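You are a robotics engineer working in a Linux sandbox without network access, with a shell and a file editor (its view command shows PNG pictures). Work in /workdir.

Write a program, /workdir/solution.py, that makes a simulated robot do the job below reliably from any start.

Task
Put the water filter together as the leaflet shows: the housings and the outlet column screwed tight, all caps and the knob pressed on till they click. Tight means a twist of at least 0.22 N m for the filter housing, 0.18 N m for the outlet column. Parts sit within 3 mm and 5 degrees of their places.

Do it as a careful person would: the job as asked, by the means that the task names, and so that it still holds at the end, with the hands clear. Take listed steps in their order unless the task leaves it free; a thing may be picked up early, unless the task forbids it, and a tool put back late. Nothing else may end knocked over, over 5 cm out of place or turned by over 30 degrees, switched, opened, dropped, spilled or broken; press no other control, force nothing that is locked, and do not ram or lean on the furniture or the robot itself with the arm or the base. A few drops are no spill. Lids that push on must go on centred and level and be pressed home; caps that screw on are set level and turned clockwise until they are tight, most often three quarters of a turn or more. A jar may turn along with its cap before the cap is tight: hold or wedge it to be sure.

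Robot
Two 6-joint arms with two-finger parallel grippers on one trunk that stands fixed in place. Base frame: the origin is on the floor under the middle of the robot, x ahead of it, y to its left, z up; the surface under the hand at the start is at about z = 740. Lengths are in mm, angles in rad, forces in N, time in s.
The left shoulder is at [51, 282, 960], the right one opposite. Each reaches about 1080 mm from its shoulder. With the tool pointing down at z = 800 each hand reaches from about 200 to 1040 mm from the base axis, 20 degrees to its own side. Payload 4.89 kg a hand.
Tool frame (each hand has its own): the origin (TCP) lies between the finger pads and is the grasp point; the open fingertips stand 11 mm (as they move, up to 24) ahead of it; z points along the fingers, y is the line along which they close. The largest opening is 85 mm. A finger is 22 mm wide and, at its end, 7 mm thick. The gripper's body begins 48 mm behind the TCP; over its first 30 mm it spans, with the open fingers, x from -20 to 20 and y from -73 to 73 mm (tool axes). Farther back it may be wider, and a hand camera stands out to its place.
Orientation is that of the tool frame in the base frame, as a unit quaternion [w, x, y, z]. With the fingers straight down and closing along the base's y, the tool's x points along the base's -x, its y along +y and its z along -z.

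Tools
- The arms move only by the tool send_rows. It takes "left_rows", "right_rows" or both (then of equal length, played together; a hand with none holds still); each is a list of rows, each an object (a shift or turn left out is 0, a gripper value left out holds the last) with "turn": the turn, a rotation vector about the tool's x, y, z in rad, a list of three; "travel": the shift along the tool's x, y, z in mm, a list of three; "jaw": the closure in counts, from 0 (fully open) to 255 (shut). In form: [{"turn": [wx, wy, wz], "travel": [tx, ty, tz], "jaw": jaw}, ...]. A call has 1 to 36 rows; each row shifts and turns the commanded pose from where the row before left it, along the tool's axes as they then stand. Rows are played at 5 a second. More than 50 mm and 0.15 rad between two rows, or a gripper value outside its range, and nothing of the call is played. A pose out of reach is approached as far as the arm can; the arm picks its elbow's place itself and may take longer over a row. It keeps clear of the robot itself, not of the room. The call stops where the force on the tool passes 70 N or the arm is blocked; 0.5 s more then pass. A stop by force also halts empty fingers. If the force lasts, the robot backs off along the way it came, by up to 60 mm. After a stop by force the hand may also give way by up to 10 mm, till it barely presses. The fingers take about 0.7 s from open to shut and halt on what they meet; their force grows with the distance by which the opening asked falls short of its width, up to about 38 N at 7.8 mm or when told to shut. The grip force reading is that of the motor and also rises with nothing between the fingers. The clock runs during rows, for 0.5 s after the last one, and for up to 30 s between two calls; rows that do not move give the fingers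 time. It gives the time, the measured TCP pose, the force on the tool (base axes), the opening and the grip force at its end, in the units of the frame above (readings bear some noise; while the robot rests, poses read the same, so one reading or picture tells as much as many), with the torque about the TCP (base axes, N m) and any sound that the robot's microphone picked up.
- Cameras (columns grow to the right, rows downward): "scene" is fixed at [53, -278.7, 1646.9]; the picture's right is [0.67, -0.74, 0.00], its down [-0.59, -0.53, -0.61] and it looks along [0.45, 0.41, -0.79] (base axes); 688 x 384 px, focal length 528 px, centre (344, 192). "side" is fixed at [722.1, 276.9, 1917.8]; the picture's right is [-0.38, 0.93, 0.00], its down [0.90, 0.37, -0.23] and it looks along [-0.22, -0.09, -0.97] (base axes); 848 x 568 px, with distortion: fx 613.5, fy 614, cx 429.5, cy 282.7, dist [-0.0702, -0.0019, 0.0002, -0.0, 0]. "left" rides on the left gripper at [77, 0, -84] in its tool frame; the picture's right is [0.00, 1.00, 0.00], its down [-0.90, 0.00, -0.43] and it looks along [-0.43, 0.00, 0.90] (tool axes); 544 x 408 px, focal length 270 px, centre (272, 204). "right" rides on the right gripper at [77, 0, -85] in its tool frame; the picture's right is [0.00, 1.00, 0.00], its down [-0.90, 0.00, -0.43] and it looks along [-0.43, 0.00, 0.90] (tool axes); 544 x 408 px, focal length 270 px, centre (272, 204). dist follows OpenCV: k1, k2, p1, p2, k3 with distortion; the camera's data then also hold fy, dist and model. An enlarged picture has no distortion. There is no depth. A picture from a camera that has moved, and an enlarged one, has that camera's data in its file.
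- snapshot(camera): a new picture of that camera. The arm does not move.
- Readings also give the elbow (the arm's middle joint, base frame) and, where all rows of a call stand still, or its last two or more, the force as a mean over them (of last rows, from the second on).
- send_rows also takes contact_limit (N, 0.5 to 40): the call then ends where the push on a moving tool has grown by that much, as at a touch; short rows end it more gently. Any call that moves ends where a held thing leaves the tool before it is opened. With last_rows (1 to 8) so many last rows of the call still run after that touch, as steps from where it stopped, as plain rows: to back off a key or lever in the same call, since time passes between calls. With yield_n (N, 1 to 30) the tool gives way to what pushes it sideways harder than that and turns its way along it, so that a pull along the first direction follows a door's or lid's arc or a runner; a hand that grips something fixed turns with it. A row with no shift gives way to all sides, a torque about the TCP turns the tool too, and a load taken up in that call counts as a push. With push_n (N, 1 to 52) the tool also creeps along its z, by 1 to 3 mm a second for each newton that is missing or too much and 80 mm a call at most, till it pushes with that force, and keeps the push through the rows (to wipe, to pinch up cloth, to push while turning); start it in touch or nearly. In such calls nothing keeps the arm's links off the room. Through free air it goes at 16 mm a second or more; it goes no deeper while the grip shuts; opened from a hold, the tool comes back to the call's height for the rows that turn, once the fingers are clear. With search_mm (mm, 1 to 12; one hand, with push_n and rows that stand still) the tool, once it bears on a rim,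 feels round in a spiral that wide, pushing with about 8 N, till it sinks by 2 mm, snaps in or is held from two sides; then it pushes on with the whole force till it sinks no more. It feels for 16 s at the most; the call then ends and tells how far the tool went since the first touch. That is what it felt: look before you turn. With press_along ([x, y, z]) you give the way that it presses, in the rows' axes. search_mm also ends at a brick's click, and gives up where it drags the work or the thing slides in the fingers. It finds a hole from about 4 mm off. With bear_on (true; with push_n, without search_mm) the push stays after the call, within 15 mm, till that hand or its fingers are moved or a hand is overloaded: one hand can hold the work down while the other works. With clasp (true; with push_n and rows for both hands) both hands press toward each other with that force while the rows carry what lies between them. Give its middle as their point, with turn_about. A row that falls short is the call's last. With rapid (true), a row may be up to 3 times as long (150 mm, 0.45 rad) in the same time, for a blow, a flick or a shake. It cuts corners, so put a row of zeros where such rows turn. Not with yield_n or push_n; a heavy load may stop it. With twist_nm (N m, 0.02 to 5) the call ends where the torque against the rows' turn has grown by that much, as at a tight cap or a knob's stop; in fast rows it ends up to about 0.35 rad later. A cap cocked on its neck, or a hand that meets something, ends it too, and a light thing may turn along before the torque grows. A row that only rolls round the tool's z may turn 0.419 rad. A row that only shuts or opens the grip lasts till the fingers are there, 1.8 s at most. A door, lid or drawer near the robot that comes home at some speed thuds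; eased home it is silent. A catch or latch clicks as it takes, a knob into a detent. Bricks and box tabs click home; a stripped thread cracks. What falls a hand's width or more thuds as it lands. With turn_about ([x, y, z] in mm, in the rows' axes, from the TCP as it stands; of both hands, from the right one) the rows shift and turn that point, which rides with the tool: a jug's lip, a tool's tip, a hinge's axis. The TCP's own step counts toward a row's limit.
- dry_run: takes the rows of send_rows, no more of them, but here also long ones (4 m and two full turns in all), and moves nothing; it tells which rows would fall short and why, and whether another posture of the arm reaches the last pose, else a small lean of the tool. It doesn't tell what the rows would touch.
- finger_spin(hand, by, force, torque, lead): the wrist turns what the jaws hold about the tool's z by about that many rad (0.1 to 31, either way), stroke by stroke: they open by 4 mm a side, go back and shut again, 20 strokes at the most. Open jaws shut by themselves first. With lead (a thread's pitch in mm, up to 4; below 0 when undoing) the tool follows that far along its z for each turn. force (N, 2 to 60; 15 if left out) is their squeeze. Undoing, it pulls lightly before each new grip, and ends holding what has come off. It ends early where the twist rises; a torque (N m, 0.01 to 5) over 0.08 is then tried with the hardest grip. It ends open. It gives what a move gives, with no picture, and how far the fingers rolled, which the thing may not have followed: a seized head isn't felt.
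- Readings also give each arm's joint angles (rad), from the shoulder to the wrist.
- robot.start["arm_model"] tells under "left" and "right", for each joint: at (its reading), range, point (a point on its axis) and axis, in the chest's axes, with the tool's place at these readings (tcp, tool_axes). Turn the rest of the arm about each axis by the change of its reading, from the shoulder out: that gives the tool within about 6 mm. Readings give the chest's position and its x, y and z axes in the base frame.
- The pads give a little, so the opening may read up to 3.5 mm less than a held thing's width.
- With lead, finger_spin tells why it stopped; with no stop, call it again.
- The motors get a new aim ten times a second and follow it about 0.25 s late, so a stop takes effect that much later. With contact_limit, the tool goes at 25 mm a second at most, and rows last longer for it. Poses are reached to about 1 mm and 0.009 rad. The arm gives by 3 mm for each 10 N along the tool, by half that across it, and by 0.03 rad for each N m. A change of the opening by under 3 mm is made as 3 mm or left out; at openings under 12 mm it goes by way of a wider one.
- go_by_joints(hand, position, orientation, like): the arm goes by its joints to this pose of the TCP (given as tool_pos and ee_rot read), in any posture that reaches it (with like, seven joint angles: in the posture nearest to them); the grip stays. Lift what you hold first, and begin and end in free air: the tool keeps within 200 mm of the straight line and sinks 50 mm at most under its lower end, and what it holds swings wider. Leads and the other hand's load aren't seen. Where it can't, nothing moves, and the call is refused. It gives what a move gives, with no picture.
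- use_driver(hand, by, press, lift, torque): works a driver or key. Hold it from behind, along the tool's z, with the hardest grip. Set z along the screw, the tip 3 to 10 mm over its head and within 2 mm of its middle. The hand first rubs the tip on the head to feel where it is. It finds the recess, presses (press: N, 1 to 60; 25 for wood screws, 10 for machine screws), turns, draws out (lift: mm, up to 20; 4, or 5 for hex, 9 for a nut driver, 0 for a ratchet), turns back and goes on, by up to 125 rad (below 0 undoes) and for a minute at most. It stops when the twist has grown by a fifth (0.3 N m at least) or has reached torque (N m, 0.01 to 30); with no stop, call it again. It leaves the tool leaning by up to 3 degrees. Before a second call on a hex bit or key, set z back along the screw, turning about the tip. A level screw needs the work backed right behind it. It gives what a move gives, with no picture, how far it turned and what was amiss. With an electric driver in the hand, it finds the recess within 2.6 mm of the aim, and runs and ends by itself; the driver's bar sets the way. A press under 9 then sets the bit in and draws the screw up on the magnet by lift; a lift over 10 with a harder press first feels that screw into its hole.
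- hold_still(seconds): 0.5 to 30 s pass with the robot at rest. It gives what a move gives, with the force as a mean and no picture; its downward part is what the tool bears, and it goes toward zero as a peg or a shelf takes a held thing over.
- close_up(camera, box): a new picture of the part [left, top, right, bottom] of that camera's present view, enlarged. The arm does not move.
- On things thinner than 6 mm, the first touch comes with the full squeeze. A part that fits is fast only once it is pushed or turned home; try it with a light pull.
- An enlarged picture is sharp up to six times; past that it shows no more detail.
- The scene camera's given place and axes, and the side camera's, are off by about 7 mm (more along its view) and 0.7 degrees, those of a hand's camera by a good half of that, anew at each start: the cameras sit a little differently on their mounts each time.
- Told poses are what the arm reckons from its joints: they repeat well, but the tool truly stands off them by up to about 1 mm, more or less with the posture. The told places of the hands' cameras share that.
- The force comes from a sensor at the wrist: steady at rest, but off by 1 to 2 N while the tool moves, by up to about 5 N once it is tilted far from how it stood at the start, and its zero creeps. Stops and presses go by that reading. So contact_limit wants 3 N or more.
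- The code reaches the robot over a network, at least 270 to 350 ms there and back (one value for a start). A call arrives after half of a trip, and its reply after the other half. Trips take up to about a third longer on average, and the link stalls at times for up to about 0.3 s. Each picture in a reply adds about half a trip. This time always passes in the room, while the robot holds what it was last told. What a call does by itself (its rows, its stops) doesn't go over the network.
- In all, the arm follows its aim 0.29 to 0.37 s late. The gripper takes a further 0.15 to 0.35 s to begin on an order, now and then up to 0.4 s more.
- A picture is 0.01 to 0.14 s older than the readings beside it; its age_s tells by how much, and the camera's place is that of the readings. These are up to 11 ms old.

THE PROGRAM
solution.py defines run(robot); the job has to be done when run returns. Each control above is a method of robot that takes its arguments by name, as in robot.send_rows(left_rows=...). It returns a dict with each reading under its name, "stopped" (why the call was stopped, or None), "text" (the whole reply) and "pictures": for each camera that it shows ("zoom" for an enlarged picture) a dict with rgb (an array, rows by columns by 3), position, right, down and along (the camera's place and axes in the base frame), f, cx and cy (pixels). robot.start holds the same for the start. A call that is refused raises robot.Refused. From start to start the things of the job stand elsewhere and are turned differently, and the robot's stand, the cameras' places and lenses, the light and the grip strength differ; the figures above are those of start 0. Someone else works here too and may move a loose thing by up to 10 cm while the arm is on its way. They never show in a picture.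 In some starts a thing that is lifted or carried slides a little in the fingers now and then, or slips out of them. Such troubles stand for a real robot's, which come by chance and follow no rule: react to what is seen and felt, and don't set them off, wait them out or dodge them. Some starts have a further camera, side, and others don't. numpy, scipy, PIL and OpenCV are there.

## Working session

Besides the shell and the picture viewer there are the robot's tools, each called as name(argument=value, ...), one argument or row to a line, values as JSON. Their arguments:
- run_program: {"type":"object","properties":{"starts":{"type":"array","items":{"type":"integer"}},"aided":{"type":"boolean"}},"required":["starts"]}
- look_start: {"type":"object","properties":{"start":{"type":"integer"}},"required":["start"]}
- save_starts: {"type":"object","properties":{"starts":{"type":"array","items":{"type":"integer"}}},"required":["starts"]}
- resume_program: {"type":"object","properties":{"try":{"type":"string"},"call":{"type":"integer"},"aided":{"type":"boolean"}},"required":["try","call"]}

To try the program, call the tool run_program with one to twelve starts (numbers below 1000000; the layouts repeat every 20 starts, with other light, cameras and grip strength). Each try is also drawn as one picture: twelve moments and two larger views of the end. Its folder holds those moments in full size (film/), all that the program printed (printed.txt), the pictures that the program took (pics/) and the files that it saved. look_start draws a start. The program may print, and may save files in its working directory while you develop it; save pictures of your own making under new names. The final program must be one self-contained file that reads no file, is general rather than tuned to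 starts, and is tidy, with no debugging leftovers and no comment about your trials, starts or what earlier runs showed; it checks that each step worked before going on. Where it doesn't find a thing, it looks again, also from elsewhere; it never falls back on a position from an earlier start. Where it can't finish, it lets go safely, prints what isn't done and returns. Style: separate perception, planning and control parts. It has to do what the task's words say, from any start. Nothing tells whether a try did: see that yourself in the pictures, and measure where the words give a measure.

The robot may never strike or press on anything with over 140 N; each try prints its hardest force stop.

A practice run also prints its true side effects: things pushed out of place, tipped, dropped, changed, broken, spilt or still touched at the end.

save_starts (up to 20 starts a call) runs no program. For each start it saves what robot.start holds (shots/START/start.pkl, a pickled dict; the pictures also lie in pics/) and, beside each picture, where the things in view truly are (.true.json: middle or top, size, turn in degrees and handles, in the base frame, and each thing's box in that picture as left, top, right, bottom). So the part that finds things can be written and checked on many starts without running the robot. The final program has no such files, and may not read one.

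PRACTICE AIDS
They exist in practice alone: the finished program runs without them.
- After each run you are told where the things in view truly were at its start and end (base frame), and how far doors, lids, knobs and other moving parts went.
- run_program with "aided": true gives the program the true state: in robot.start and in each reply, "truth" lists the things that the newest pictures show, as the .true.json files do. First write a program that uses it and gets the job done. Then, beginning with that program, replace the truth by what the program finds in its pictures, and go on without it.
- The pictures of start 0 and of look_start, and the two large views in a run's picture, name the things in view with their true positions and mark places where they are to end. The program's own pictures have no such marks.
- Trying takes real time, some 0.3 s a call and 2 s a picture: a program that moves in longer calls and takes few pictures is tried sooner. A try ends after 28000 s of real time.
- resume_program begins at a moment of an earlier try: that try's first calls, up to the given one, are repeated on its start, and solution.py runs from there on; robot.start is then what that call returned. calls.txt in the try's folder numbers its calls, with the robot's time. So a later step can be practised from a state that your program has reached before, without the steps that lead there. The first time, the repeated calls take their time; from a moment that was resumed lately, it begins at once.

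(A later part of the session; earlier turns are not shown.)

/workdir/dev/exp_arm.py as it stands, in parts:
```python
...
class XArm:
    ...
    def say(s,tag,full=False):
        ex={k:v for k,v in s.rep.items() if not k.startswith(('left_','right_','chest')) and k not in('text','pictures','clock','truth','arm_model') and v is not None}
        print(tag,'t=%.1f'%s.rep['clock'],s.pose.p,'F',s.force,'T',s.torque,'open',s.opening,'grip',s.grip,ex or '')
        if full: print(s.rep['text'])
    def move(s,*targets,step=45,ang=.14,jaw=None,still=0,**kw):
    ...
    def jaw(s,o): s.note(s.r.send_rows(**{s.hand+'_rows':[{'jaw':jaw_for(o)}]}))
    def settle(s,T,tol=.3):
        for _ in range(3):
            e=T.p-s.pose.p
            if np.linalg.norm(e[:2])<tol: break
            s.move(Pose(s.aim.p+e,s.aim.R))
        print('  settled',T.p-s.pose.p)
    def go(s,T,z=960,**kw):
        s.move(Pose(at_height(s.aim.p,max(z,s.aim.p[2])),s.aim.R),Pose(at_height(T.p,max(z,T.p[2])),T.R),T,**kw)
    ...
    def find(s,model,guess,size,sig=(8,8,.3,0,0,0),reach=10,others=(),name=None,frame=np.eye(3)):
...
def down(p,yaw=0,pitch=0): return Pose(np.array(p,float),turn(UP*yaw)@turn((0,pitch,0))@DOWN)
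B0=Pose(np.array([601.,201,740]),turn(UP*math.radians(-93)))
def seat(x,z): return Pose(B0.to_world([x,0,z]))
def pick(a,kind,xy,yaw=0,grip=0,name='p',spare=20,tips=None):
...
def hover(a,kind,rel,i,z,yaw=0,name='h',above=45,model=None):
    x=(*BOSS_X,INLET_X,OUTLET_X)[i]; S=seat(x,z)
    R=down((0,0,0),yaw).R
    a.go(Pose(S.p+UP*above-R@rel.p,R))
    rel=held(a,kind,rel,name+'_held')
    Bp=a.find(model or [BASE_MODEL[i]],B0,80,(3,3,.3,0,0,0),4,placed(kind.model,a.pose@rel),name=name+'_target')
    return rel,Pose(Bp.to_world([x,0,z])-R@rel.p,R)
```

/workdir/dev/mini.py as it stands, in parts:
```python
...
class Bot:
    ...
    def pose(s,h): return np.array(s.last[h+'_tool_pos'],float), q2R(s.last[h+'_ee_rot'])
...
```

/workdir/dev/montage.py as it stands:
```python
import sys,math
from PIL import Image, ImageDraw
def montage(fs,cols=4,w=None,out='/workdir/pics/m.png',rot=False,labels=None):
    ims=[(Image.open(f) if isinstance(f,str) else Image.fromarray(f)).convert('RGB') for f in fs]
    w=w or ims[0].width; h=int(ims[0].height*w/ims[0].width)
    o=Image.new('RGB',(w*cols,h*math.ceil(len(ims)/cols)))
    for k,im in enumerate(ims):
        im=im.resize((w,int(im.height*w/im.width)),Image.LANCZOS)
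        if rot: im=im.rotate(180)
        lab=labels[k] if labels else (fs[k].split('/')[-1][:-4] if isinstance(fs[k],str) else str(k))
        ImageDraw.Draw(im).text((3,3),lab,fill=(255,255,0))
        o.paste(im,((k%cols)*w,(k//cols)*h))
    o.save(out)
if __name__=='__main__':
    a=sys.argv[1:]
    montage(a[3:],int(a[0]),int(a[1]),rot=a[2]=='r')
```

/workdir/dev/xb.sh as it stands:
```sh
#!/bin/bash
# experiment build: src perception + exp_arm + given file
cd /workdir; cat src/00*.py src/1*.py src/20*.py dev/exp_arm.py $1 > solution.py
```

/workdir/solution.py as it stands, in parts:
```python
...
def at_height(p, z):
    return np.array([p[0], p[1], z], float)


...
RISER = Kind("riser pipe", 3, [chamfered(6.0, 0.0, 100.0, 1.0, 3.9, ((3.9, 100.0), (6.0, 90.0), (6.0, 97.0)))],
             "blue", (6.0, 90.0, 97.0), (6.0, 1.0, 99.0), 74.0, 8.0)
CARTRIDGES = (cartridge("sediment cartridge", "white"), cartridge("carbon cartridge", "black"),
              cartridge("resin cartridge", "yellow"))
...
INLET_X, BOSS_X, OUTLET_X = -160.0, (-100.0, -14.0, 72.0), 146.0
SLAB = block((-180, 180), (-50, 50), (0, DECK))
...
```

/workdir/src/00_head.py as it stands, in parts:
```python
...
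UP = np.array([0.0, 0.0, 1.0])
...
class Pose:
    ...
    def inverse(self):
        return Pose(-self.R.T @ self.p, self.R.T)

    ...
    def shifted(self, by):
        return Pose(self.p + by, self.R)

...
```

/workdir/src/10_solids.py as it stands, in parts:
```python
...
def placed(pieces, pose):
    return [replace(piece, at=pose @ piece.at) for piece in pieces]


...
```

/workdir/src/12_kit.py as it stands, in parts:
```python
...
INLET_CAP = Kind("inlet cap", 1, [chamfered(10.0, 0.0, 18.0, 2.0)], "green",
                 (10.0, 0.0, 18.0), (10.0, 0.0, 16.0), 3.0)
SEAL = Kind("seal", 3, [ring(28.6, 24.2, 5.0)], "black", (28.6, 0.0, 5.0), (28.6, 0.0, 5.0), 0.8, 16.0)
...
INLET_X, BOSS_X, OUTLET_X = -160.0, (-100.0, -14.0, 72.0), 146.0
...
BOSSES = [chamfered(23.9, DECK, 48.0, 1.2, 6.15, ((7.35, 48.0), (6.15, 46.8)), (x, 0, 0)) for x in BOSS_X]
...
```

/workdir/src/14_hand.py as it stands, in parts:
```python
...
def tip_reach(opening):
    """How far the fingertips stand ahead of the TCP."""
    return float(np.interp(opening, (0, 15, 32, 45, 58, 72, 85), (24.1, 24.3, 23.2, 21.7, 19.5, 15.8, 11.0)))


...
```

run_program(
  starts=[0],
  aided=true,
)

```text
start 0: the program ran to its end; ended at 86 s after 40 calls; force stops 0; side effects: wf board is still touched; wf seal2 is still touched; picture: runs/008_start0/film.png
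truly, at the start (base frame, mm): filter base middle [601.0, 201.0, 764.0], turned -93.0 degrees; housing seal middle [423.0, 315.0, 758.0], turned -91.0 degrees; riser pipe middle [580.0, -19.0, 798.0], turned -97.0 degrees; sediment cartridge middle [500.0, 402.0, 776.0], turned -151.0 degrees; housing seal middle [422.0, 227.0, 758.0], turned -91.0 degrees; riser pipe middle [625.0, -25.0, 798.0], turned -97.0 degrees; carbon cartridge middle [377.0, 402.0, 776.0], turned -26.0 degrees; housing seal middle [421.0, 139.0, 758.0], turned -91.0 degrees; riser pipe middle [669.0, -30.0, 798.0], turned -97.0 degrees; resin cartridge middle [655.0, 647.0, 776.0], turned 54.0 degrees; outlet washer middle [421.0, 72.0, 758.0], turned -91.0 degrees; filter spout middle [836.0, -128.0, 760.0], turned 60.0 degrees; retainer cap middle [695.0, 91.0, 748.0], turned -136.0 degrees; filter housing middle [408.0, 516.0, 769.0], turned -53.0 degrees; retainer cap middle [484.0, -5.0, 748.0], turned 131.0 degrees; filter housing middle [563.0, 621.0, 769.0], turned -74.0 degrees
truly, at the end (base frame, mm): filter base middle [601.0, 201.0, 764.0], turned -93.0 degrees; housing seal middle [423.0, 314.0, 758.0], turned -91.0 degrees; riser pipe middle [580.0, -19.0, 798.0], turned -97.0 degrees; sediment cartridge middle [500.0, 402.0, 776.0], turned -151.0 degrees; housing seal middle [422.0, 226.0, 758.0], turned -91.0 degrees; riser pipe middle [625.0, -25.0, 798.0], turned -97.0 degrees; carbon cartridge middle [377.0, 402.0, 776.0], turned -26.0 degrees; housing seal middle [421.0, 138.0, 758.0], turned -91.0 degrees; riser pipe middle [669.0, -30.0, 798.0], turned -97.0 degrees; resin cartridge middle [655.0, 647.0, 776.0], turned 54.0 degrees; outlet washer middle [421.0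, 71.0, 758.0], turned -91.0 degrees; filter spout middle [836.0, -128.0, 760.0], turned 60.0 degrees; retainer cap middle [695.0, 91.0, 748.0], turned -136.0 degrees; filter housing middle [408.0, 516.0, 769.0], turned -53.0 degrees; retainer cap middle [484.0, -5.0, 748.0], turned 131.0 degrees; filter housing middle [563.0, 621.0, 769.0], turned -74.0 degrees
about the tool's z of": [2.269, -3.665]}
clock: 64.1
left_tool_pos: [329.4, 520.3, 1149.8]
left_ee_rot: [0.0, 0.0, 1.0, 0.0]
left_ft_force: [-0.2, 0.4, -0.1]
left_mean force: [-0.07, 0.48, -0.11]
left_wrist_torque: [-0.06, -0.02, 0.01]
left_opening: 85.0
left_grasp_force: 0.0
left_joint angles: [-0.841, -0.574, 0.0, 1.953, 1.379, 1.571, -0.841]
left_elbow: [-87.9, 243.0, 1317.0]
right_tool_pos: [567.7, 160.1, 1027.5]
right_ee_rot: [0.007, 0.0, 1.0, 0.008]
right_ft_force: [0.4, -0.2, 0.7]
right_mean force: [0.58, 0.08, 0.02]
right_wrist_torque: [0.01, 0.05, -0.01]
right_opening: 19.1
right_grasp_force: 37.8
right_joint angles: [0.675, 0.667, 0.0, 0.97, 1.656, 1.567, 0.675]
right_elbow: [261.2, -250.0, 1294.2]
right joints allow a turn about the tool's z of: [2.269, -3.665]
chest position: [-0.0, 0.1, 960.0]
chest axes: [[1.0, 0.0, 0.0], [0.0, 1.0, 0.0], [0.0, 0.0, 1.0]]
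gap [ -39.35 -200.61  228.24]
open t=65.7 [ 567.7  160.1 1027.7] F [0.2 0.1 0.6] T [-0.03  0.02 -0.01] open 40.6 grip 0.0 {"right joints allow a turn about the tool's z of": [2.269, -3.665], 'heard': 'thud'}
  fit cap_done [608.84 360.89 758.17] d [ -0.54   0.11 -12.83] axis [-0.   0.  57.3] sup 0.17 128
  fit seal_find [420.73 139.14 755.68] d [-1.77 -0.86 -0.32] axis [-0.  -0.  57.3] sup 0.95 451
  settled [-0.27  0.64 -0.15]
at seal t=76.8 [421.  138.5 776.3] F [ 0.5 -0.3  0. ] T [0.04 0.1  0.  ] open 80.3 grip 0.1 {"right joints allow a turn about the tool's z of": [2.269, -3.84]}
jaw62 t=78.5 [421.  138.5 776.4] F [ 0.7 -0.5 -0.4] T [0.06 0.11 0.  ] open 62.4 grip 0.0 {"right joints allow a turn about the tool's z of": [2.269, -3.84]}
  fit seal_jaw62 [420.63 138.72 755.51] d [-0.1  -0.42 -0.17] axis [-0.  -0.  57.3] sup 0.93 540
jaw56 t=80.8 [421.  138.5 776.4] F [ 0.4 -0.2  0.1] T [0.01 0.07 0.01] open 56.9 grip 0.7 {"right joints allow a turn about the tool's z of": [2.269, -3.84]}
  fit seal_jaw56 [421.   138.54 755.08] d [ 0.27 -0.6  -0.6 ] axis [-0.  -0.  57.3] sup 0.91 537
jaw53 t=83.1 [421.  138.6 776.8] F [ 0.6 -0.5  0.7] T [ 0.1   0.1  -0.02] open 53.0 grip 0.8 {"right joints allow a turn about the tool's z of": [2.269, -3.84]}
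  fit seal_jaw53 [420.04 136.66 756.27] d [-0.69 -2.49  0.59] axis [-0.  -0.  57.3] sup 0.50 516
jaw50 t=85.3 [420.9 138.7 777.2] F [ 0.  -0.7  0.9] T [ 0.07  0.03 -0.01] open 50.3 grip 0.9 {"right joints allow a turn about the tool's z of": [2.269, -3.84]}
  fit seal_jaw50 [420.21 136.17 755.99] d [-0.52 -2.97  0.31] axis [-0.  -0.  57.3] sup 0.38 476
```

```bash
cd /workdir; grep -v -E '^(left_|right_|chest|clock)' runs/008_start0/printed.txt | cut -c1-420 | head -40; cat runs/008_start0/calls.txt | cut -c1-150 | head -45
```

```text
  fit cap_find [ 522.67 -144.02  739.33] d [ 0.17  0.98 -0.67] axis [-0.  -0.  57.3] sup 0.76 284
  settled [ 0.07 -0.82 -0.89]
gripped t=13.7 [ 522.6 -143.3  767.1] F [ 0.3 -0.3 -0.3] T [ 0.01  0.06 -0.03] open 19.1 grip 37.8 {"right joints allow a turn about the tool's z of": [2.618, -3.316]}
lifted t=15.3 [ 522.5 -143.4  827.3] F [ 0.5 -0.7 -0.6] T [ 0.09  0.07 -0.02] open 19.1 grip 38.0 {"right joints allow a turn about the tool's z of": [2.618, -3.316]}
  fit cap_held [597.25 290.93 931.  ] d [ 0.34  0.65 -0.13] axis [ 0.01 -0.07 57.3 ] sup 0.76 302
  fit cap_target [599.08 200.8  740.37] d [-1.92 -0.2   0.37] axis [ 0.  -0.  57.3] sup 0.83 95
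  settled [  8.55  38.31 -56.34]
above t=25.8 [598.5 322.4 870.6] F [ 0.1 -0.3 -0.4] T [ 0.04  0.   -0.03] open 19.1 grip 37.7 {'right hand out of reach, approached as far as the arm can': 'row 1 (row 1: joint 3 at its end (1 is at the shoulder); short by 30.0 mm and 0.0 rad)', "right joints allow a turn about the tool's z of": [2.269, -3.84]}
touch t=59.7 [ 567.1  159.  1099.4] F [ 0.6  0.1 -0.8] T [-0.02  0.1  -0.02] open 19.1 grip 37.9 {"right joints allow a turn about the tool's z of": [2.269, -3.665]}
right joints allow a turn about the tool's z of: [2.269, -3.665]
gap [ -39.95 -201.71  300.14]
push15 t=61.9 [ 567.8  160.  1063.9] F [ 0.7 -0.4 -0.1] T [0.06 0.1  0.  ] open 19.1 grip 37.8 {"right joints allow a turn about the tool's z of": [2.269, -3.665]}
right joints allow a turn about the tool's z of: [2.269, -3.665]
gap [ -39.25 -200.71  264.64]
push32 t=64.1 [ 567.7  160.1 1027.5] F [ 0.4 -0.2  0.7] T [ 0.01  0.05 -0.01] open 19.1 grip 37.8 {"right joints allow a turn about the tool's z of": [2.269, -3.665]}
right joints allow a turn about the tool's z of: [2.269, -3.665]
gap [ -39.35 -200.61  228.24]
open t=65.7 [ 567.7  160.1 1027.7] F [0.2 0.1 0.6] T [-0.03  0.02 -0.01] open 40.6 grip 0.0 {"right joints allow a turn about the tool's z of": [2.269, -3.665], 'heard': 'thud'}
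  fit cap_done [608.84 360.89 758.17] d [ -0.54   0.11 -12.83] axis [-0.   0.  57.3] sup 0.17 128
  fit seal_find [420.73 139.14 755.68] d [-1.77 -0.86 -0.32] axis [-0.  -0.  57.3] sup 0.95 451
  settled [-0.27  0.64 -0.15]
at seal t=76.8 [421.  138.5 776.3] F [ 0.5 -0.3  0. ] T [0.04 0.1  0.  ] open 80.3 grip 0.1 {"right joints allow a turn about the tool's z of": [2.269, -3.84]}
jaw62 t=78.5 [421.  138.5 776.4] F [ 0.7 -0.5 -0.4] T [0.06 0.11 0.  ] open 62.4 grip 0.0 {"right joints allow a turn about the tool's z of": [2.269, -3.84]}
  fit seal_jaw62 [420.63 138.72 755.51] d [-0.1  -0.42 -0.17] axis [-0.  -0.  57.3] sup 0.93 540
jaw56 t=80.8 [421.  138.5 776.4] F [ 0.4 -0.2  0.1] T [0.01 0.07 0.01] open 56.9 grip 0.7 {"right joints allow a turn about the tool's z of": [2.269, -3.84]}
  fit seal_jaw56 [421.   138.54 755.08] d [ 0.27 -0.6  -0.6 ] axis [-0.  -0.  57.3] sup 0.91 537
jaw53 t=83.1 [421.  138.6 776.8] F [ 0.6 -0.5  0.7] T [ 0.1   0.1  -0.02] open 53.0 grip 0.8 {"right joints allow a turn about the tool's z of": [2.269, -3.84]}
  fit seal_jaw53 [420.04 136.66 756.27] d [-0.69 -2.49  0.59] axis [-0.  -0.  57.3] sup 0.50 516
jaw50 t=85.3 [420.9 138.7 777.2] F [ 0.  -0.7  0.9] T [ 0.07  0.03 -0.01] open 50.3 grip 0.9 {"right joints allow a turn about the tool's z of": [2.269, -3.84]}
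  fit seal_jaw50 [420.21 136.17 755.99] d [-0.52 -2.97  0.31] axis [-0.  -0.  57.3] sup 0.38 476
1 2.5 s send_rows
2 5.8 s send_rows
3 6.2 s close_up
4 8.0 s send_rows
5 9.2 s send_rows
6 10.4 s send_rows
7 11.7 s send_rows
8 13.7 s send_rows
9 15.3 s send_rows
10 19.2 s send_rows
11 19.7 s close_up
12 20.3 s close_up
13 21.9 s send_rows
14 23.4 s send_rows
15 24.6 s send_rows
16 25.8 s send_rows
17 34.0 s send_rows
18 42.1 s send_rows
19 50.3 s send_rows
20 58.5 s send_rows
21 59.7 s send_rows
22 61.9 s send_rows
23 64.1 s send_rows
24 65.7 s send_rows
25 67.1 s send_rows
26 67.5 s close_up
27 71.2 s send_rows
28 71.5 s close_up
29 73.1 s send_rows
30 74.3 s send_rows
31 75.6 s send_rows
32 76.8 s send_rows
33 78.5 s send_rows
34 79.0 s close_up
35 80.8 s send_rows
36 81.2 s close_up
37 83.1 s send_rows
38 83.4 s close_up
39 85.3 s send_rows
40 85.7 s close_up
```

View /workdir/runs/008_start0/film.png

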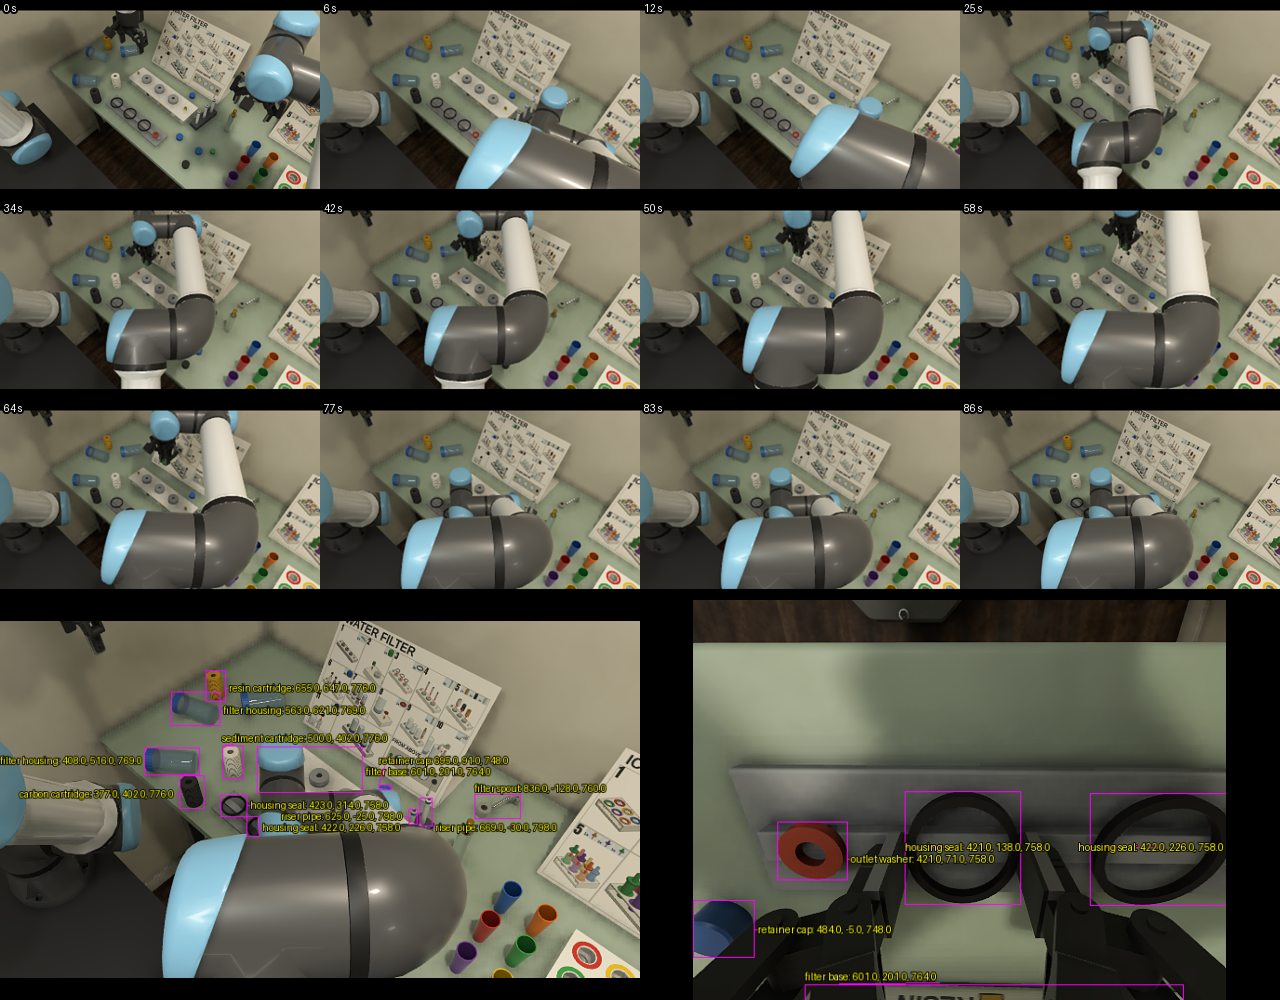

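```bash
cd /workdir/runs/008_start0; python ../../dev/montage.py 3 544 n cap_find.png cap_held.png seal_find.png seal_jaw56.png seal_jaw53.png seal_jaw50.png; cd ../..; ls pics
```

```text
leaflet.png
m.png
m2.png
```

View /workdir/pics/m.png

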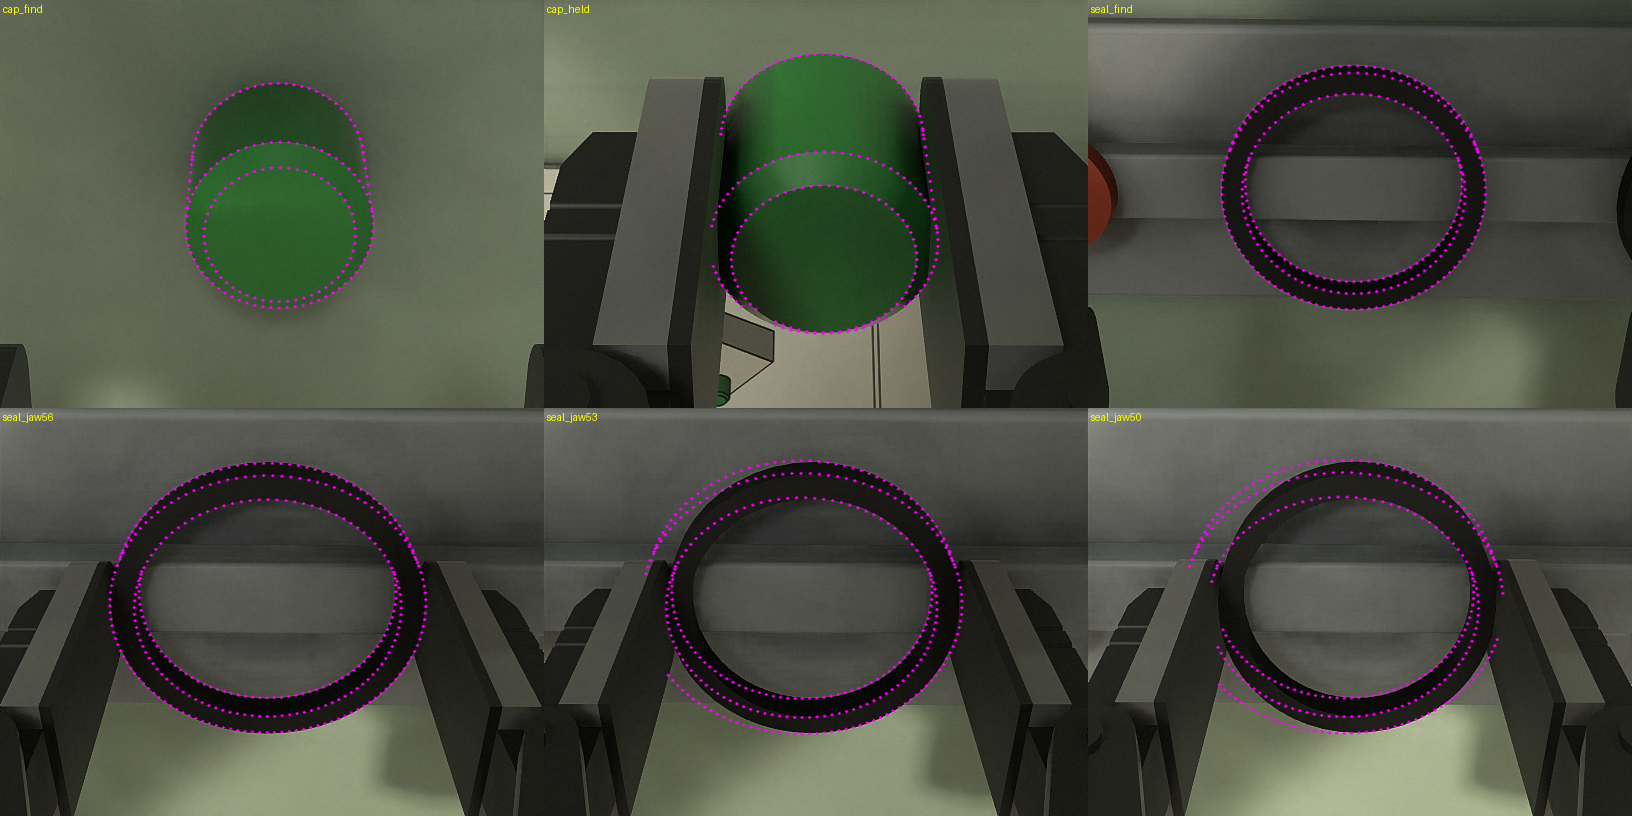

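```bash
cd /workdir; sed -i "s/ and k not in('text'/ and 'joints allow' not in k and k not in('text'/; s/if full: print(s.rep\['text'\])/if full: print('   TEXT',s.rep['text'].split('clock')[0][:600])/" dev/exp_arm.py; cat > dev/e1.py <<'EOF'
def run(robot):
    L,R=XArm(robot,'left'),XArm(robot,'right')
    R.move(down((330,-480,1100)))
    a=L
    rel=pick(a,INLET_CAP,(522.5,-145),name='cap')
    rel,T=hover(a,INLET_CAP,rel,3,31,name='cap')
    a.move(T.shifted(UP*15),step=20); a.settle(T.shifted(UP*15)); a.say('above')
    a.move(T.shifted(-UP*1),step=2,contact_limit=4); a.say('touch',True); print('gap',a.pose.p-T.p)
    a.move(still=6,push_n=15); a.say('push15',True); print('gap',a.pose.p-T.p)
    a.move(still=6,push_n=32); a.say('push32',True); print('gap',a.pose.p-T.p)
    a.jaw(40); a.say('open'); a.move(a.aim.shifted(UP*50))
    a.find(INLET_CAP.model,seat(INLET_X,31),70,(.5,.5,5,0,0,0),5,name='cap_done')
    # seal
    P=Pose(np.array([422.5,140,756.])); yaw=-math.pi/2
    a.go(down(P.p+UP*70,yaw),jaw=72)
    P=a.find(SEAL.model,P,120,name='seal_find')
    T=down(P.p+UP*(-1+tip_reach(55)),yaw); a.move(T,step=25); a.settle(T); a.say('at seal')
    a.jaw(55); a.say('jaw'); rel=a.pose.inverse()@P
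    a.move(a.aim.shifted(UP*50),step=10); a.say('lifted')
    rel,T=hover(a,SEAL,rel,2,31,yaw,name='seal',above=65)
    a.move(T.shifted(UP*22),step=20); a.settle(T.shifted(UP*22)); a.say('above')
    a.move(T.shifted(UP*3),step=2,contact_limit=3); a.say('touch',True); print('gap',a.pose.p-T.p)
    a.find(SEAL.model,a.pose@rel,100,name='seal_low')
    a.jaw(66); a.say('open'); a.move(a.aim.shifted(UP*50))
    a.find(SEAL.model,seat(72,31),100,(.5,.5,10,.1,.1,0),10,placed(BOSSES,B0),name='seal_done')
    # seal by wall
    P=Pose(np.array([422.5,227,756.]))
    a.go(down(P.p+UP*70,yaw),jaw=20)
    P=a.find(SEAL.model,P,120,name='seal2_find')
    T=down(P.p+UP*(0+24.2)+[26,0,0],yaw); a.move(T.shifted(UP*20),step=25);a.move(T,step=25); a.settle(T); a.say('at seal')
    a.jaw(0); a.say('jaw'); rel=a.pose.inverse()@P
    a.move(a.aim.shifted(UP*50),step=10); a.say('lifted')
    rel,T=hover(a,SEAL,rel,1,31,yaw,name='seal2',above=65)
    a.move(T.shifted(UP*22),step=20); a.settle(T.shifted(UP*22)); a.say('above')
    a.move(T.shifted(UP*14),step=1,contact_limit=3); a.say('touch',True); print('gap',a.pose.p-T.p)
    a.move(a.aim.shifted(UP*1))
    a.find(SEAL.model,a.pose@rel,100,name='seal2_low')
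    a.jaw(14); a.say('open'); a.move(a.aim.shifted(UP*50))
    a.find(SEAL.model,seat(-14,31),100,(.5,.5,10,.1,.1,0),10,placed(BOSSES,B0),name='seal2_done')
EOF
dev/xb.sh dev/e1.py
```

```text
(no output)
```

run_program(
  starts=[0],
  aided=true,
)

```text
start 0: the program ran to its end; ended at 96 s after 60 calls; force stops 0; side effects: none; picture: runs/009_start0/film.png
truly, at the start (base frame, mm): filter base middle [601.0, 201.0, 764.0], turned -93.0 degrees; housing seal middle [423.0, 315.0, 758.0], turned -91.0 degrees; riser pipe middle [580.0, -19.0, 798.0], turned -97.0 degrees; sediment cartridge middle [500.0, 402.0, 776.0], turned -151.0 degrees; housing seal middle [422.0, 227.0, 758.0], turned -91.0 degrees; riser pipe middle [625.0, -25.0, 798.0], turned -97.0 degrees; carbon cartridge middle [377.0, 402.0, 776.0], turned -26.0 degrees; housing seal middle [421.0, 139.0, 758.0], turned -91.0 degrees; riser pipe middle [669.0, -30.0, 798.0], turned -97.0 degrees; resin cartridge middle [655.0, 647.0, 776.0], turned 54.0 degrees; outlet washer middle [421.0, 72.0, 758.0], turned -91.0 degrees; filter spout middle [836.0, -128.0, 760.0], turned 60.0 degrees; retainer cap middle [695.0, 91.0, 748.0], turned -136.0 degrees; filter housing middle [408.0, 516.0, 769.0], turned -53.0 degrees; retainer cap middle [484.0, -5.0, 748.0], turned 131.0 degrees; filter housing middle [563.0, 621.0, 769.0], turned -74.0 degrees
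truly, at the end (base frame, mm): filter base middle [601.0, 201.0, 764.0], turned -93.0 degrees; housing seal middle [423.0, 315.0, 758.0], turned -91.0 degrees; riser pipe middle [580.0, -19.0, 798.0], turned -97.0 degrees; sediment cartridge middle [500.0, 402.0, 776.0], turned -151.0 degrees; housing seal middle [602.0, 214.0, 774.0], turned -93.0 degrees; riser pipe middle [625.0, -25.0, 798.0], turned -97.0 degrees; carbon cartridge middle [377.0, 402.0, 776.0], turned -26.0 degrees; housing seal middle [422.0, 139.0, 758.0], turned -91.0 degrees; riser pipe middle [669.0, -30.0, 798.0], turned -97.0 degrees; resin cartridge middle [655.0, 647.0, 776.0], turned 54.0 degrees; outlet washer middle [421.0, 72.0, 758.0], turned -91.0 degrees; filter spout middle [836.0, -128.0, 760.0], turned 60.0 degrees; retainer cap middle [695.0, 91.0, 748.0], turned -136.0 degrees; filter housing middle [408.0, 516.0, 769.0], turned -53.0 degrees; retainer cap middle [484.0, -5.0, 748.0], turned 131.0 degrees; filter housing middle [563.0, 621.0, 769.0], turned -74.0 degrees
xis [ 0.24  1.97 57.27] sup 0.08 479
  fit seal_target [601.29 200.63 739.46] d [ 0.29 -0.37 -0.54] axis [-0.  -0.  57.3] sup 0.60 490
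  settled [-0.2   0.94  0.38]
above t=59.9 [595.  130.2 808.8] F [-0.1  0.3 -0.1] T [-0.05 -0.04  0.01] open 55.4 grip 0.0 
touch t=63.0 [594.4 130.2 792.2] F [0.2 0.  0.6] T [0.02 0.03 0.02] open 55.4 grip 0.0 {'stopped': "stopped in row 11 (left hand): the force on the tool changed by as much as was asked; the commanded pose now lies on the row's line, as far along as the tool got", 'stopped in row 11 (left hand)': "the force on the tool changed by as much as was asked; the commanded pose now lies on the row's line, as far along as the tool got"}
   TEXT 
gap [-0.4  -0.94  5.02]
  fit seal_low [600.91 125.14 775.66] d [ 3.94 -2.54  0.19] axis [ 0.07  1.97 57.27] sup 0.21 455
open t=65.3 [594.4 130.2 792.3] F [0.5 0.1 0.2] T [-0.02  0.08  0.01] open 66.3 grip 0.0 
  fit seal_done [599.   128.84 782.53] d [ 1.77 -0.26 11.53] axis [ 7.93  0.66 56.74] sup 0.14 501
  fit seal2_find [422.11 227.15 755.4 ] d [-0.39  0.15 -0.6 ] axis [-0.   0.  57.3] sup 0.96 408
  settled [ 0.01 -0.35  0.2 ]
at seal t=77.5 [448.1 227.5 779.4] F [-0.2 -0.1  0.2] T [ 0.01 -0.02  0.02] open 19.5 grip 0.0 
jaw t=79.3 [448.6 226.8 779.4] F [-0.3  0.1  0.2] T [-0.02 -0.03  0.02] open 6.6 grip 37.5 
lifted t=81.2 [448.5 227.1 829.4] F [ 0.8  0.6 -1. ] T [-0.1   0.12  0.  ] open 6.6 grip 37.0 
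  fit seal2_held [601.85 215.88 835.92] d [ 0.84  0.12 -0.08] axis [ 1.98  1.02 57.26] sup 0.88 349
  fit seal2_target [600.47 200.34 739.33] d [-0.53 -0.66 -0.67] axis [-0.  -0.  57.3] sup 0.63 479
  settled [-0.12  0.08 -0.32]
above t=88.3 [627.  213.8 816.7] F [-0.3  0.1 -0.2] T [-0.02 -0.05  0.02] open 6.2 grip 37.2 
touch t=90.4 [626.5 214.5 813.3] F [ 0.  -0.2  0.5] T [ 0.02 -0.01  0.02] open 6.2 grip 37.6 {'stopped': "stopped in row 6 (left hand): the force on the tool changed by as much as was asked; the commanded pose now lies on the row's line, as far along as the tool got", 'stopped in row 6 (left hand)': "the force on the tool changed by as much as was asked; the commanded pose now lies on the row's line, as far along as the tool got"}
   TEXT 
gap [-0.38  0.62 18.92]
  fit seal2_low [600.76 215.42 790.17] d [0.01 0.45 0.15] axis [ 1.98  1.02 57.26] sup 0.83 372
open t=93.8 [626.3 214.5 814.2] F [-0.2 -0.2  0. ] T [ 0.01 -0.03  0.01] open 14.0 grip 0.0 
  fit seal2_done [602.14 214.5  770.35] d [ 0.41 -0.48 -0.65] axis [ 2.16  6.08 56.94] sup 0.63 295
```

```bash
cd /workdir/runs/009_start0; head -24 printed.txt | cut -c1-250; python ../../dev/montage.py 3 544 n cap_target.png cap_done.png seal_find.png seal2_held.png seal2_low.png seal2_done.png
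```

```text
  fit cap_find [ 522.7  -144.04  739.37] d [ 0.2   0.96 -0.63] axis [-0.  -0.  57.3] sup 0.81 286
  settled [-0.    0.16 -0.76]
gripped t=12.7 [ 522.7 -144.3  767. ] F [ 0.5 -0.7 -0.3] T [0.12 0.07 0.01] open 19.1 grip 37.0 
lifted t=14.3 [ 522.5 -144.1  826.8] F [ 0.5 -0.4 -0.5] T [ 0.04  0.09 -0.01] open 19.1 grip 37.4 
  fit cap_held [609.34 361.28 815.29] d [ 0.29  1.02 -0.58] axis [-0.07  0.02 57.3 ] sup 0.75 278
  fit cap_target [599.31 201.05 740.4 ] d [-1.69  0.05  0.4 ] axis [-0.  -0.  57.3] sup 0.80 110
  settled [0.5  0.05 0.32]
above t=25.1 [606.9 359.5 814.3] F [ 0.4 -0.5  0.1] T [0.05 0.06 0.03] open 19.1 grip 37.3 
touch t=27.8 [607.5 359.7 800.8] F [0.7 0.8 0.3] T [ 0.06 -0.03  0.03] open 19.1 grip 37.5 {'stopped': "stopped in row 9 (left hand): the force on the tool changed by as much as was asked; the commanded pose now lies on the row's line, as far along a
   TEXT 
gap [0.1  0.15 1.18]
push15 t=30.0 [607.5 360.1 798.9] F [-3.4  4.  14.5] T [0.09 0.06 0.02] open 19.1 grip 37.7 {'heard': 'snap'}
   TEXT 
gap [ 0.1   0.55 -0.72]
push32 t=32.2 [607.8 360.  796.5] F [-6.3  2.3 29.5] T [0.02 0.03 0.04] open 19.1 grip 37.5 
   TEXT 
gap [ 0.4   0.45 -3.12]
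open t=34.2 [608.6 360.8 796.5] F [-0.1 -0.1  0.2] T [ 0.01 -0.03  0.03] open 40.6 grip 0.0 
  fit cap_done [607.61 360.65 771.1 ] d [-1.76 -0.13  0.1 ] axis [-0.  -0.  57.3] sup 0.86 249
  fit seal_find [421.37 139.15 755.34] d [-1.13 -0.85 -0.66] axis [-0.   0.  57.3] sup 0.95 451
  settled [-0.63  0.45  0.45]
at seal t=46.6 [422.  138.7 773.9] F [-0.1  0.1  0.1] T [-0.03 -0.02  0.  ] open 72.5 grip 0.1 
jaw t=48.5 [421.1 138.2 773.8] F [0.2 0.5 0.2] T [-0.09  0.02  0.  ] open 55.8 grip 0.9 
lifted t=50.5 [421.5 138.6 823.7] F [-0.1  0.  -0.7] T [ 0.   -0.02  0.  ] open 55.4 grip 0.2 
```

View /workdir/pics/m.png

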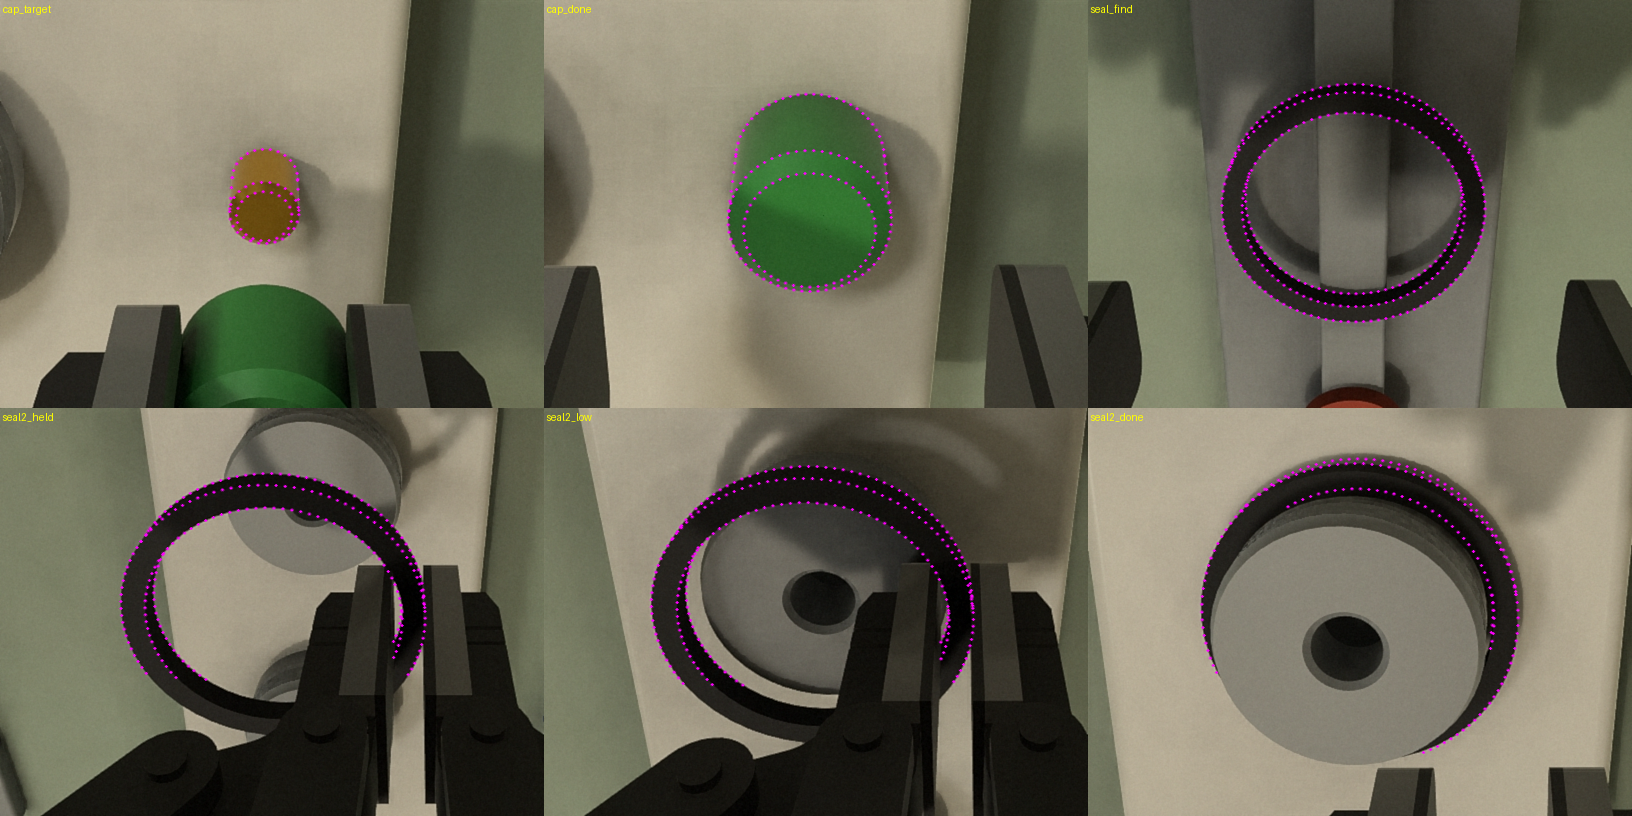

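```bash
cd /workdir; sed -i "s/ and 'joints allow' not in k/ and 'joints allow' not in k and not k.startswith('stopped in')/; s/ex={k:v for/ex={k:str(v)[:45] if k=='stopped' else v for/" dev/exp_arm.py; cat > dev/e2.py <<'EOF'
def seal(a,xy,i,name):
    yaw=-math.pi/2; P=Pose(at_height(xy,756))
    a.go(down(P.p+UP*70,yaw),jaw=20)
    P=a.find(SEAL.model,P,120)
    T=down(at_height(P.p,756+25)+[26,0,0],yaw); a.move(T.shifted(UP*20),T,step=25); a.settle(T)
    a.jaw(0); rel=a.pose.inverse()@P
    a.move(a.aim.shifted(UP*50),step=10)
    rel,T=hover(a,SEAL,rel,i,31,yaw,name=name,above=65)
    a.move(T.shifted(UP*20),step=20); a.settle(T.shifted(UP*20)); a.say('above')
    a.jaw(14); a.say('open'); a.move(a.aim.shifted(UP*50))
    a.find(SEAL.model,seat(BOSS_X[i],31),100,(.5,.5,10,.02,.02,0),10,placed(BOSSES,B0),name=name+'_done')
def push_in(a,kind,xy,i,z,name,start,yaw=0,yaw2=0,forces=(15,),above=45,model=None,lift=130):
    rel=pick(a,kind,xy,yaw,name=name); a.move(a.aim.shifted(UP*lift))
    x=(*BOSS_X,INLET_X,OUTLET_X)[i]
    rel,T=hover(a,kind,rel,i,z,yaw2,name=name,above=above,model=model)
    a.move(T.shifted(UP*start),step=20); a.settle(T.shifted(UP*start)); a.say('above')
    a.move(T.shifted(-UP*6),step=3,contact_limit=4); a.say('touch'); print('gap',a.pose.p-T.p)
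    for f in forces:
        a.move(still=6,push_n=f); a.say('push%d'%f); print('gap',a.pose.p-T.p)
    a.jaw(kind.width+16); a.say('open'); a.move(a.aim.shifted(UP*50))
    a.find(kind.model,seat(x,z),max(70,kind.height*1.5),(.5,.5,8,.01,.01,0),8,placed(BOSSES+[SLAB],B0),name=name+'_done')
def run(robot):
    a=XArm(robot,'left')
    seal(a,(422,139),2,'sealA'); seal(a,(423,315),0,'sealB')
    for i,xy in enumerate([(580,-19),(625,-25),(669,-30)]):
        push_in(a,RISER,xy,i,32,'riser%d'%i,20,forces=(8,20) if i==0 else (15,),above=55)
    top=lambda i:placed(RISER.model,Pose(np.array([BOSS_X[i],0,32.])))
    push_in(a,CARTRIDGES[0],(500,402),0,48,'cart0',90,forces=(8,20),above=125,model=top(0))
EOF
dev/xb.sh dev/e2.py; sed -i 's/def go(s,T,z=960/def go(s,T,z=1010/' solution.py dev/exp_arm.py
```

```text
(no output)
```

resume_program(
  try="009_start0",
  call=60,
  aided=true,
)

```text
start 0: the program ran to its end; ended at 279 s after 113 calls; force stops 0; side effects: none; picture: runs/010_start0/film.png
truly, at the start (base frame, mm): filter base middle [601.0, 201.0, 764.0], turned -93.0 degrees; housing seal middle [423.0, 315.0, 758.0], turned -91.0 degrees; riser pipe middle [580.0, -19.0, 798.0], turned -97.0 degrees; sediment cartridge middle [500.0, 402.0, 776.0], turned -151.0 degrees; housing seal middle [422.0, 227.0, 758.0], turned -91.0 degrees; riser pipe middle [625.0, -25.0, 798.0], turned -97.0 degrees; carbon cartridge middle [377.0, 402.0, 776.0], turned -26.0 degrees; housing seal middle [421.0, 139.0, 758.0], turned -91.0 degrees; riser pipe middle [669.0, -30.0, 798.0], turned -97.0 degrees; resin cartridge middle [655.0, 647.0, 776.0], turned 54.0 degrees; outlet washer middle [421.0, 72.0, 758.0], turned -91.0 degrees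; filter spout middle [836.0, -128.0, 760.0], turned 60.0 degrees; retainer cap middle [695.0, 91.0, 748.0], turned -136.0 degrees; filter housing middle [408.0, 516.0, 769.0], turned -53.0 degrees; retainer cap middle [484.0, -5.0, 748.0], turned 131.0 degrees; filter housing middle [563.0, 621.0, 769.0], turned -74.0 degrees
truly, at the end (base frame, mm): filter base middle [601.0, 201.0, 764.0], turned -93.0 degrees; housing seal middle [605.0, 301.0, 774.0], turned -98.0 degrees; riser pipe middle [605.0, 300.0, 824.0], turned -98.0 degrees; sediment cartridge middle [605.0, 300.0, 825.0], turned -151.0 degrees; housing seal middle [602.0, 214.0, 774.0], turned -93.0 degrees; riser pipe middle [601.0, 214.0, 824.0], turned -98.0 degrees; carbon cartridge middle [377.0, 402.0, 776.0], turned -26.0 degrees; housing seal middle [597.0, 129.0, 781.0], turned -90.0 degrees; riser pipe middle [598.0, 129.0, 824.0], turned -98.0 degrees; resin cartridge middle [655.0, 647.0, 776.0], turned 54.0 degrees; outlet washer middle [421.0, 72.0, 758.0], turned -91.0 degrees; filter spout middle [836.0, -128.0, 760.0], turned 60.0 degrees; retainer cap middle [695.0, 91.0, 748.0], turned -136.0 degrees; filter housing middle [408.0, 516.0, 769.0], turned -53.0 degrees; retainer cap middle [484.0, -5.0, 748.0], turned 131.0 degrees; filter housing middle [563.0, 621.0, 769.0], turned -74.0 degrees
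en 28.5 grip 0.1 
  fit riser1_done [601.17 214.43 772.84] d [-0.57 -0.55  0.84] axis [ 0.14  0.07 57.3 ] sup 0.76 144
  fit riser2_find [668.6  -29.59 747.94] d [-0.4   0.41 -0.06] axis [ 0.   0.  57.3] sup 0.78 156
  settled [-0.1   0.01 -0.4 ]
gripped t=218.3 [668.6 -29.4 846.7] F [ 0.3 -0.4 -0.1] T [0.06 0.07 0.  ] open 12.1 grip 37.7 
lifted t=219.9 [668.2 -29.3 906.7] F [ 0.5  0.1 -0.5] T [-0.02  0.08  0.  ] open 12.1 grip 37.6 
  fit riser2_held [596.09 129.81 820.97] d [0.49 0.3  0.83] axis [-0.8   0.25 57.29] sup 0.80 120
  fit riser2_target [601.24 200.48 739.72] d [ 0.24 -0.52 -0.28] axis [ 0.  -0.  57.3] sup 0.59 536
  settled [-0.02  0.68  0.65]
above t=230.2 [596.6 127.6 889. ] F [0.5 0.3 0.2] T [-0.02  0.08 -0.01] open 12.1 grip 38.0 
touch t=232.6 [596.4 128.2 872.7] F [0.  0.2 1.2] T [-0.03 -0.01  0.  ] open 12.1 grip 37.6 {'stopped': 'stopped in row 8 (left hand): the force on th'}
gap [-0.18 -0.08  3.05]
push15 t=234.9 [596.8 128.3 872.5] F [-1.8 -0.2 16. ] T [-0.05  0.07  0.  ] open 12.1 grip 38.0 
gap [0.22 0.02 2.85]
open t=237.1 [596.9 128.3 872.7] F [-0.7  0.4  0.5] T [-0.04 -0.08  0.01] open 28.5 grip 0.2 
  fit riser2_done [596.94 128.6  772.8 ] d [-0.3 -0.5  0.8] axis [ 0.45  0.06 57.3 ] sup 0.80 144
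  fit cart0_find [500.18 402.38 739.21] d [ 0.18  0.38 -0.79] axis [-0.   0.  57.3] sup 0.70 407
  settled [-0.22 -0.42  0.18]
gripped t=250.9 [499.6 402.5 807.4] F [ 0.3  0.  -0.3] T [ 0.03  0.05 -0.01] open 40.2 grip 38.0 
lifted t=252.5 [499.5 402.2 867.5] F [ 0.5 -0.4 -1.2] T [0.06 0.09 0.  ] open 40.2 grip 37.4 
  fit cart0_held [605.78 301.51 907.33] d [-0.1   1.02  0.12] axis [-0.47  0.14 57.3 ] sup 0.52 362
  fit cart0_target [599.74 200.59 740.59] d [-1.26 -0.41  0.59] axis [ 0.  -0.  57.3] sup 0.77 138
  settled [ 0.44 -0.08 -0.24]
above t=262.6 [604.2 299.9 946.9] F [ 0.4  0.9 -0.5] T [-0.11  0.08  0.  ] open 40.2 grip 37.8 
touch t=270.2 [604.6 300.4 856.6] F [0.2 0.3 0.6] T [-0.02  0.    0.02] open 40.2 grip 36.8 {'stopped': 'stopped in row 33 (left hand): the force on t'}
gap [-0.04  0.58 -0.06]
push8 t=272.4 [604.7 300.3 856.5] F [-1.4  0.6  7.9] T [-0.03  0.11  0.02] open 40.2 grip 38.2 
gap [ 0.06  0.48 -0.16]
push20 t=274.6 [604.7 300.3 856.5] F [-4.3  0.8 19.5] T [-0.04  0.22  0.  ] open 40.2 grip 37.9 
gap [ 0.06  0.48 -0.16]
open t=276.7 [604.7 300.3 856.5] F [0.3 0.3 0.5] T [-0.03  0.07  0.01] open 55.8 grip 0.1 
  fit cart0_done [605.54 300.6  787.85] d [-0.7  -0.26 -0.15] axis [-0.19  0.1  57.3 ] sup 0.59 437
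```

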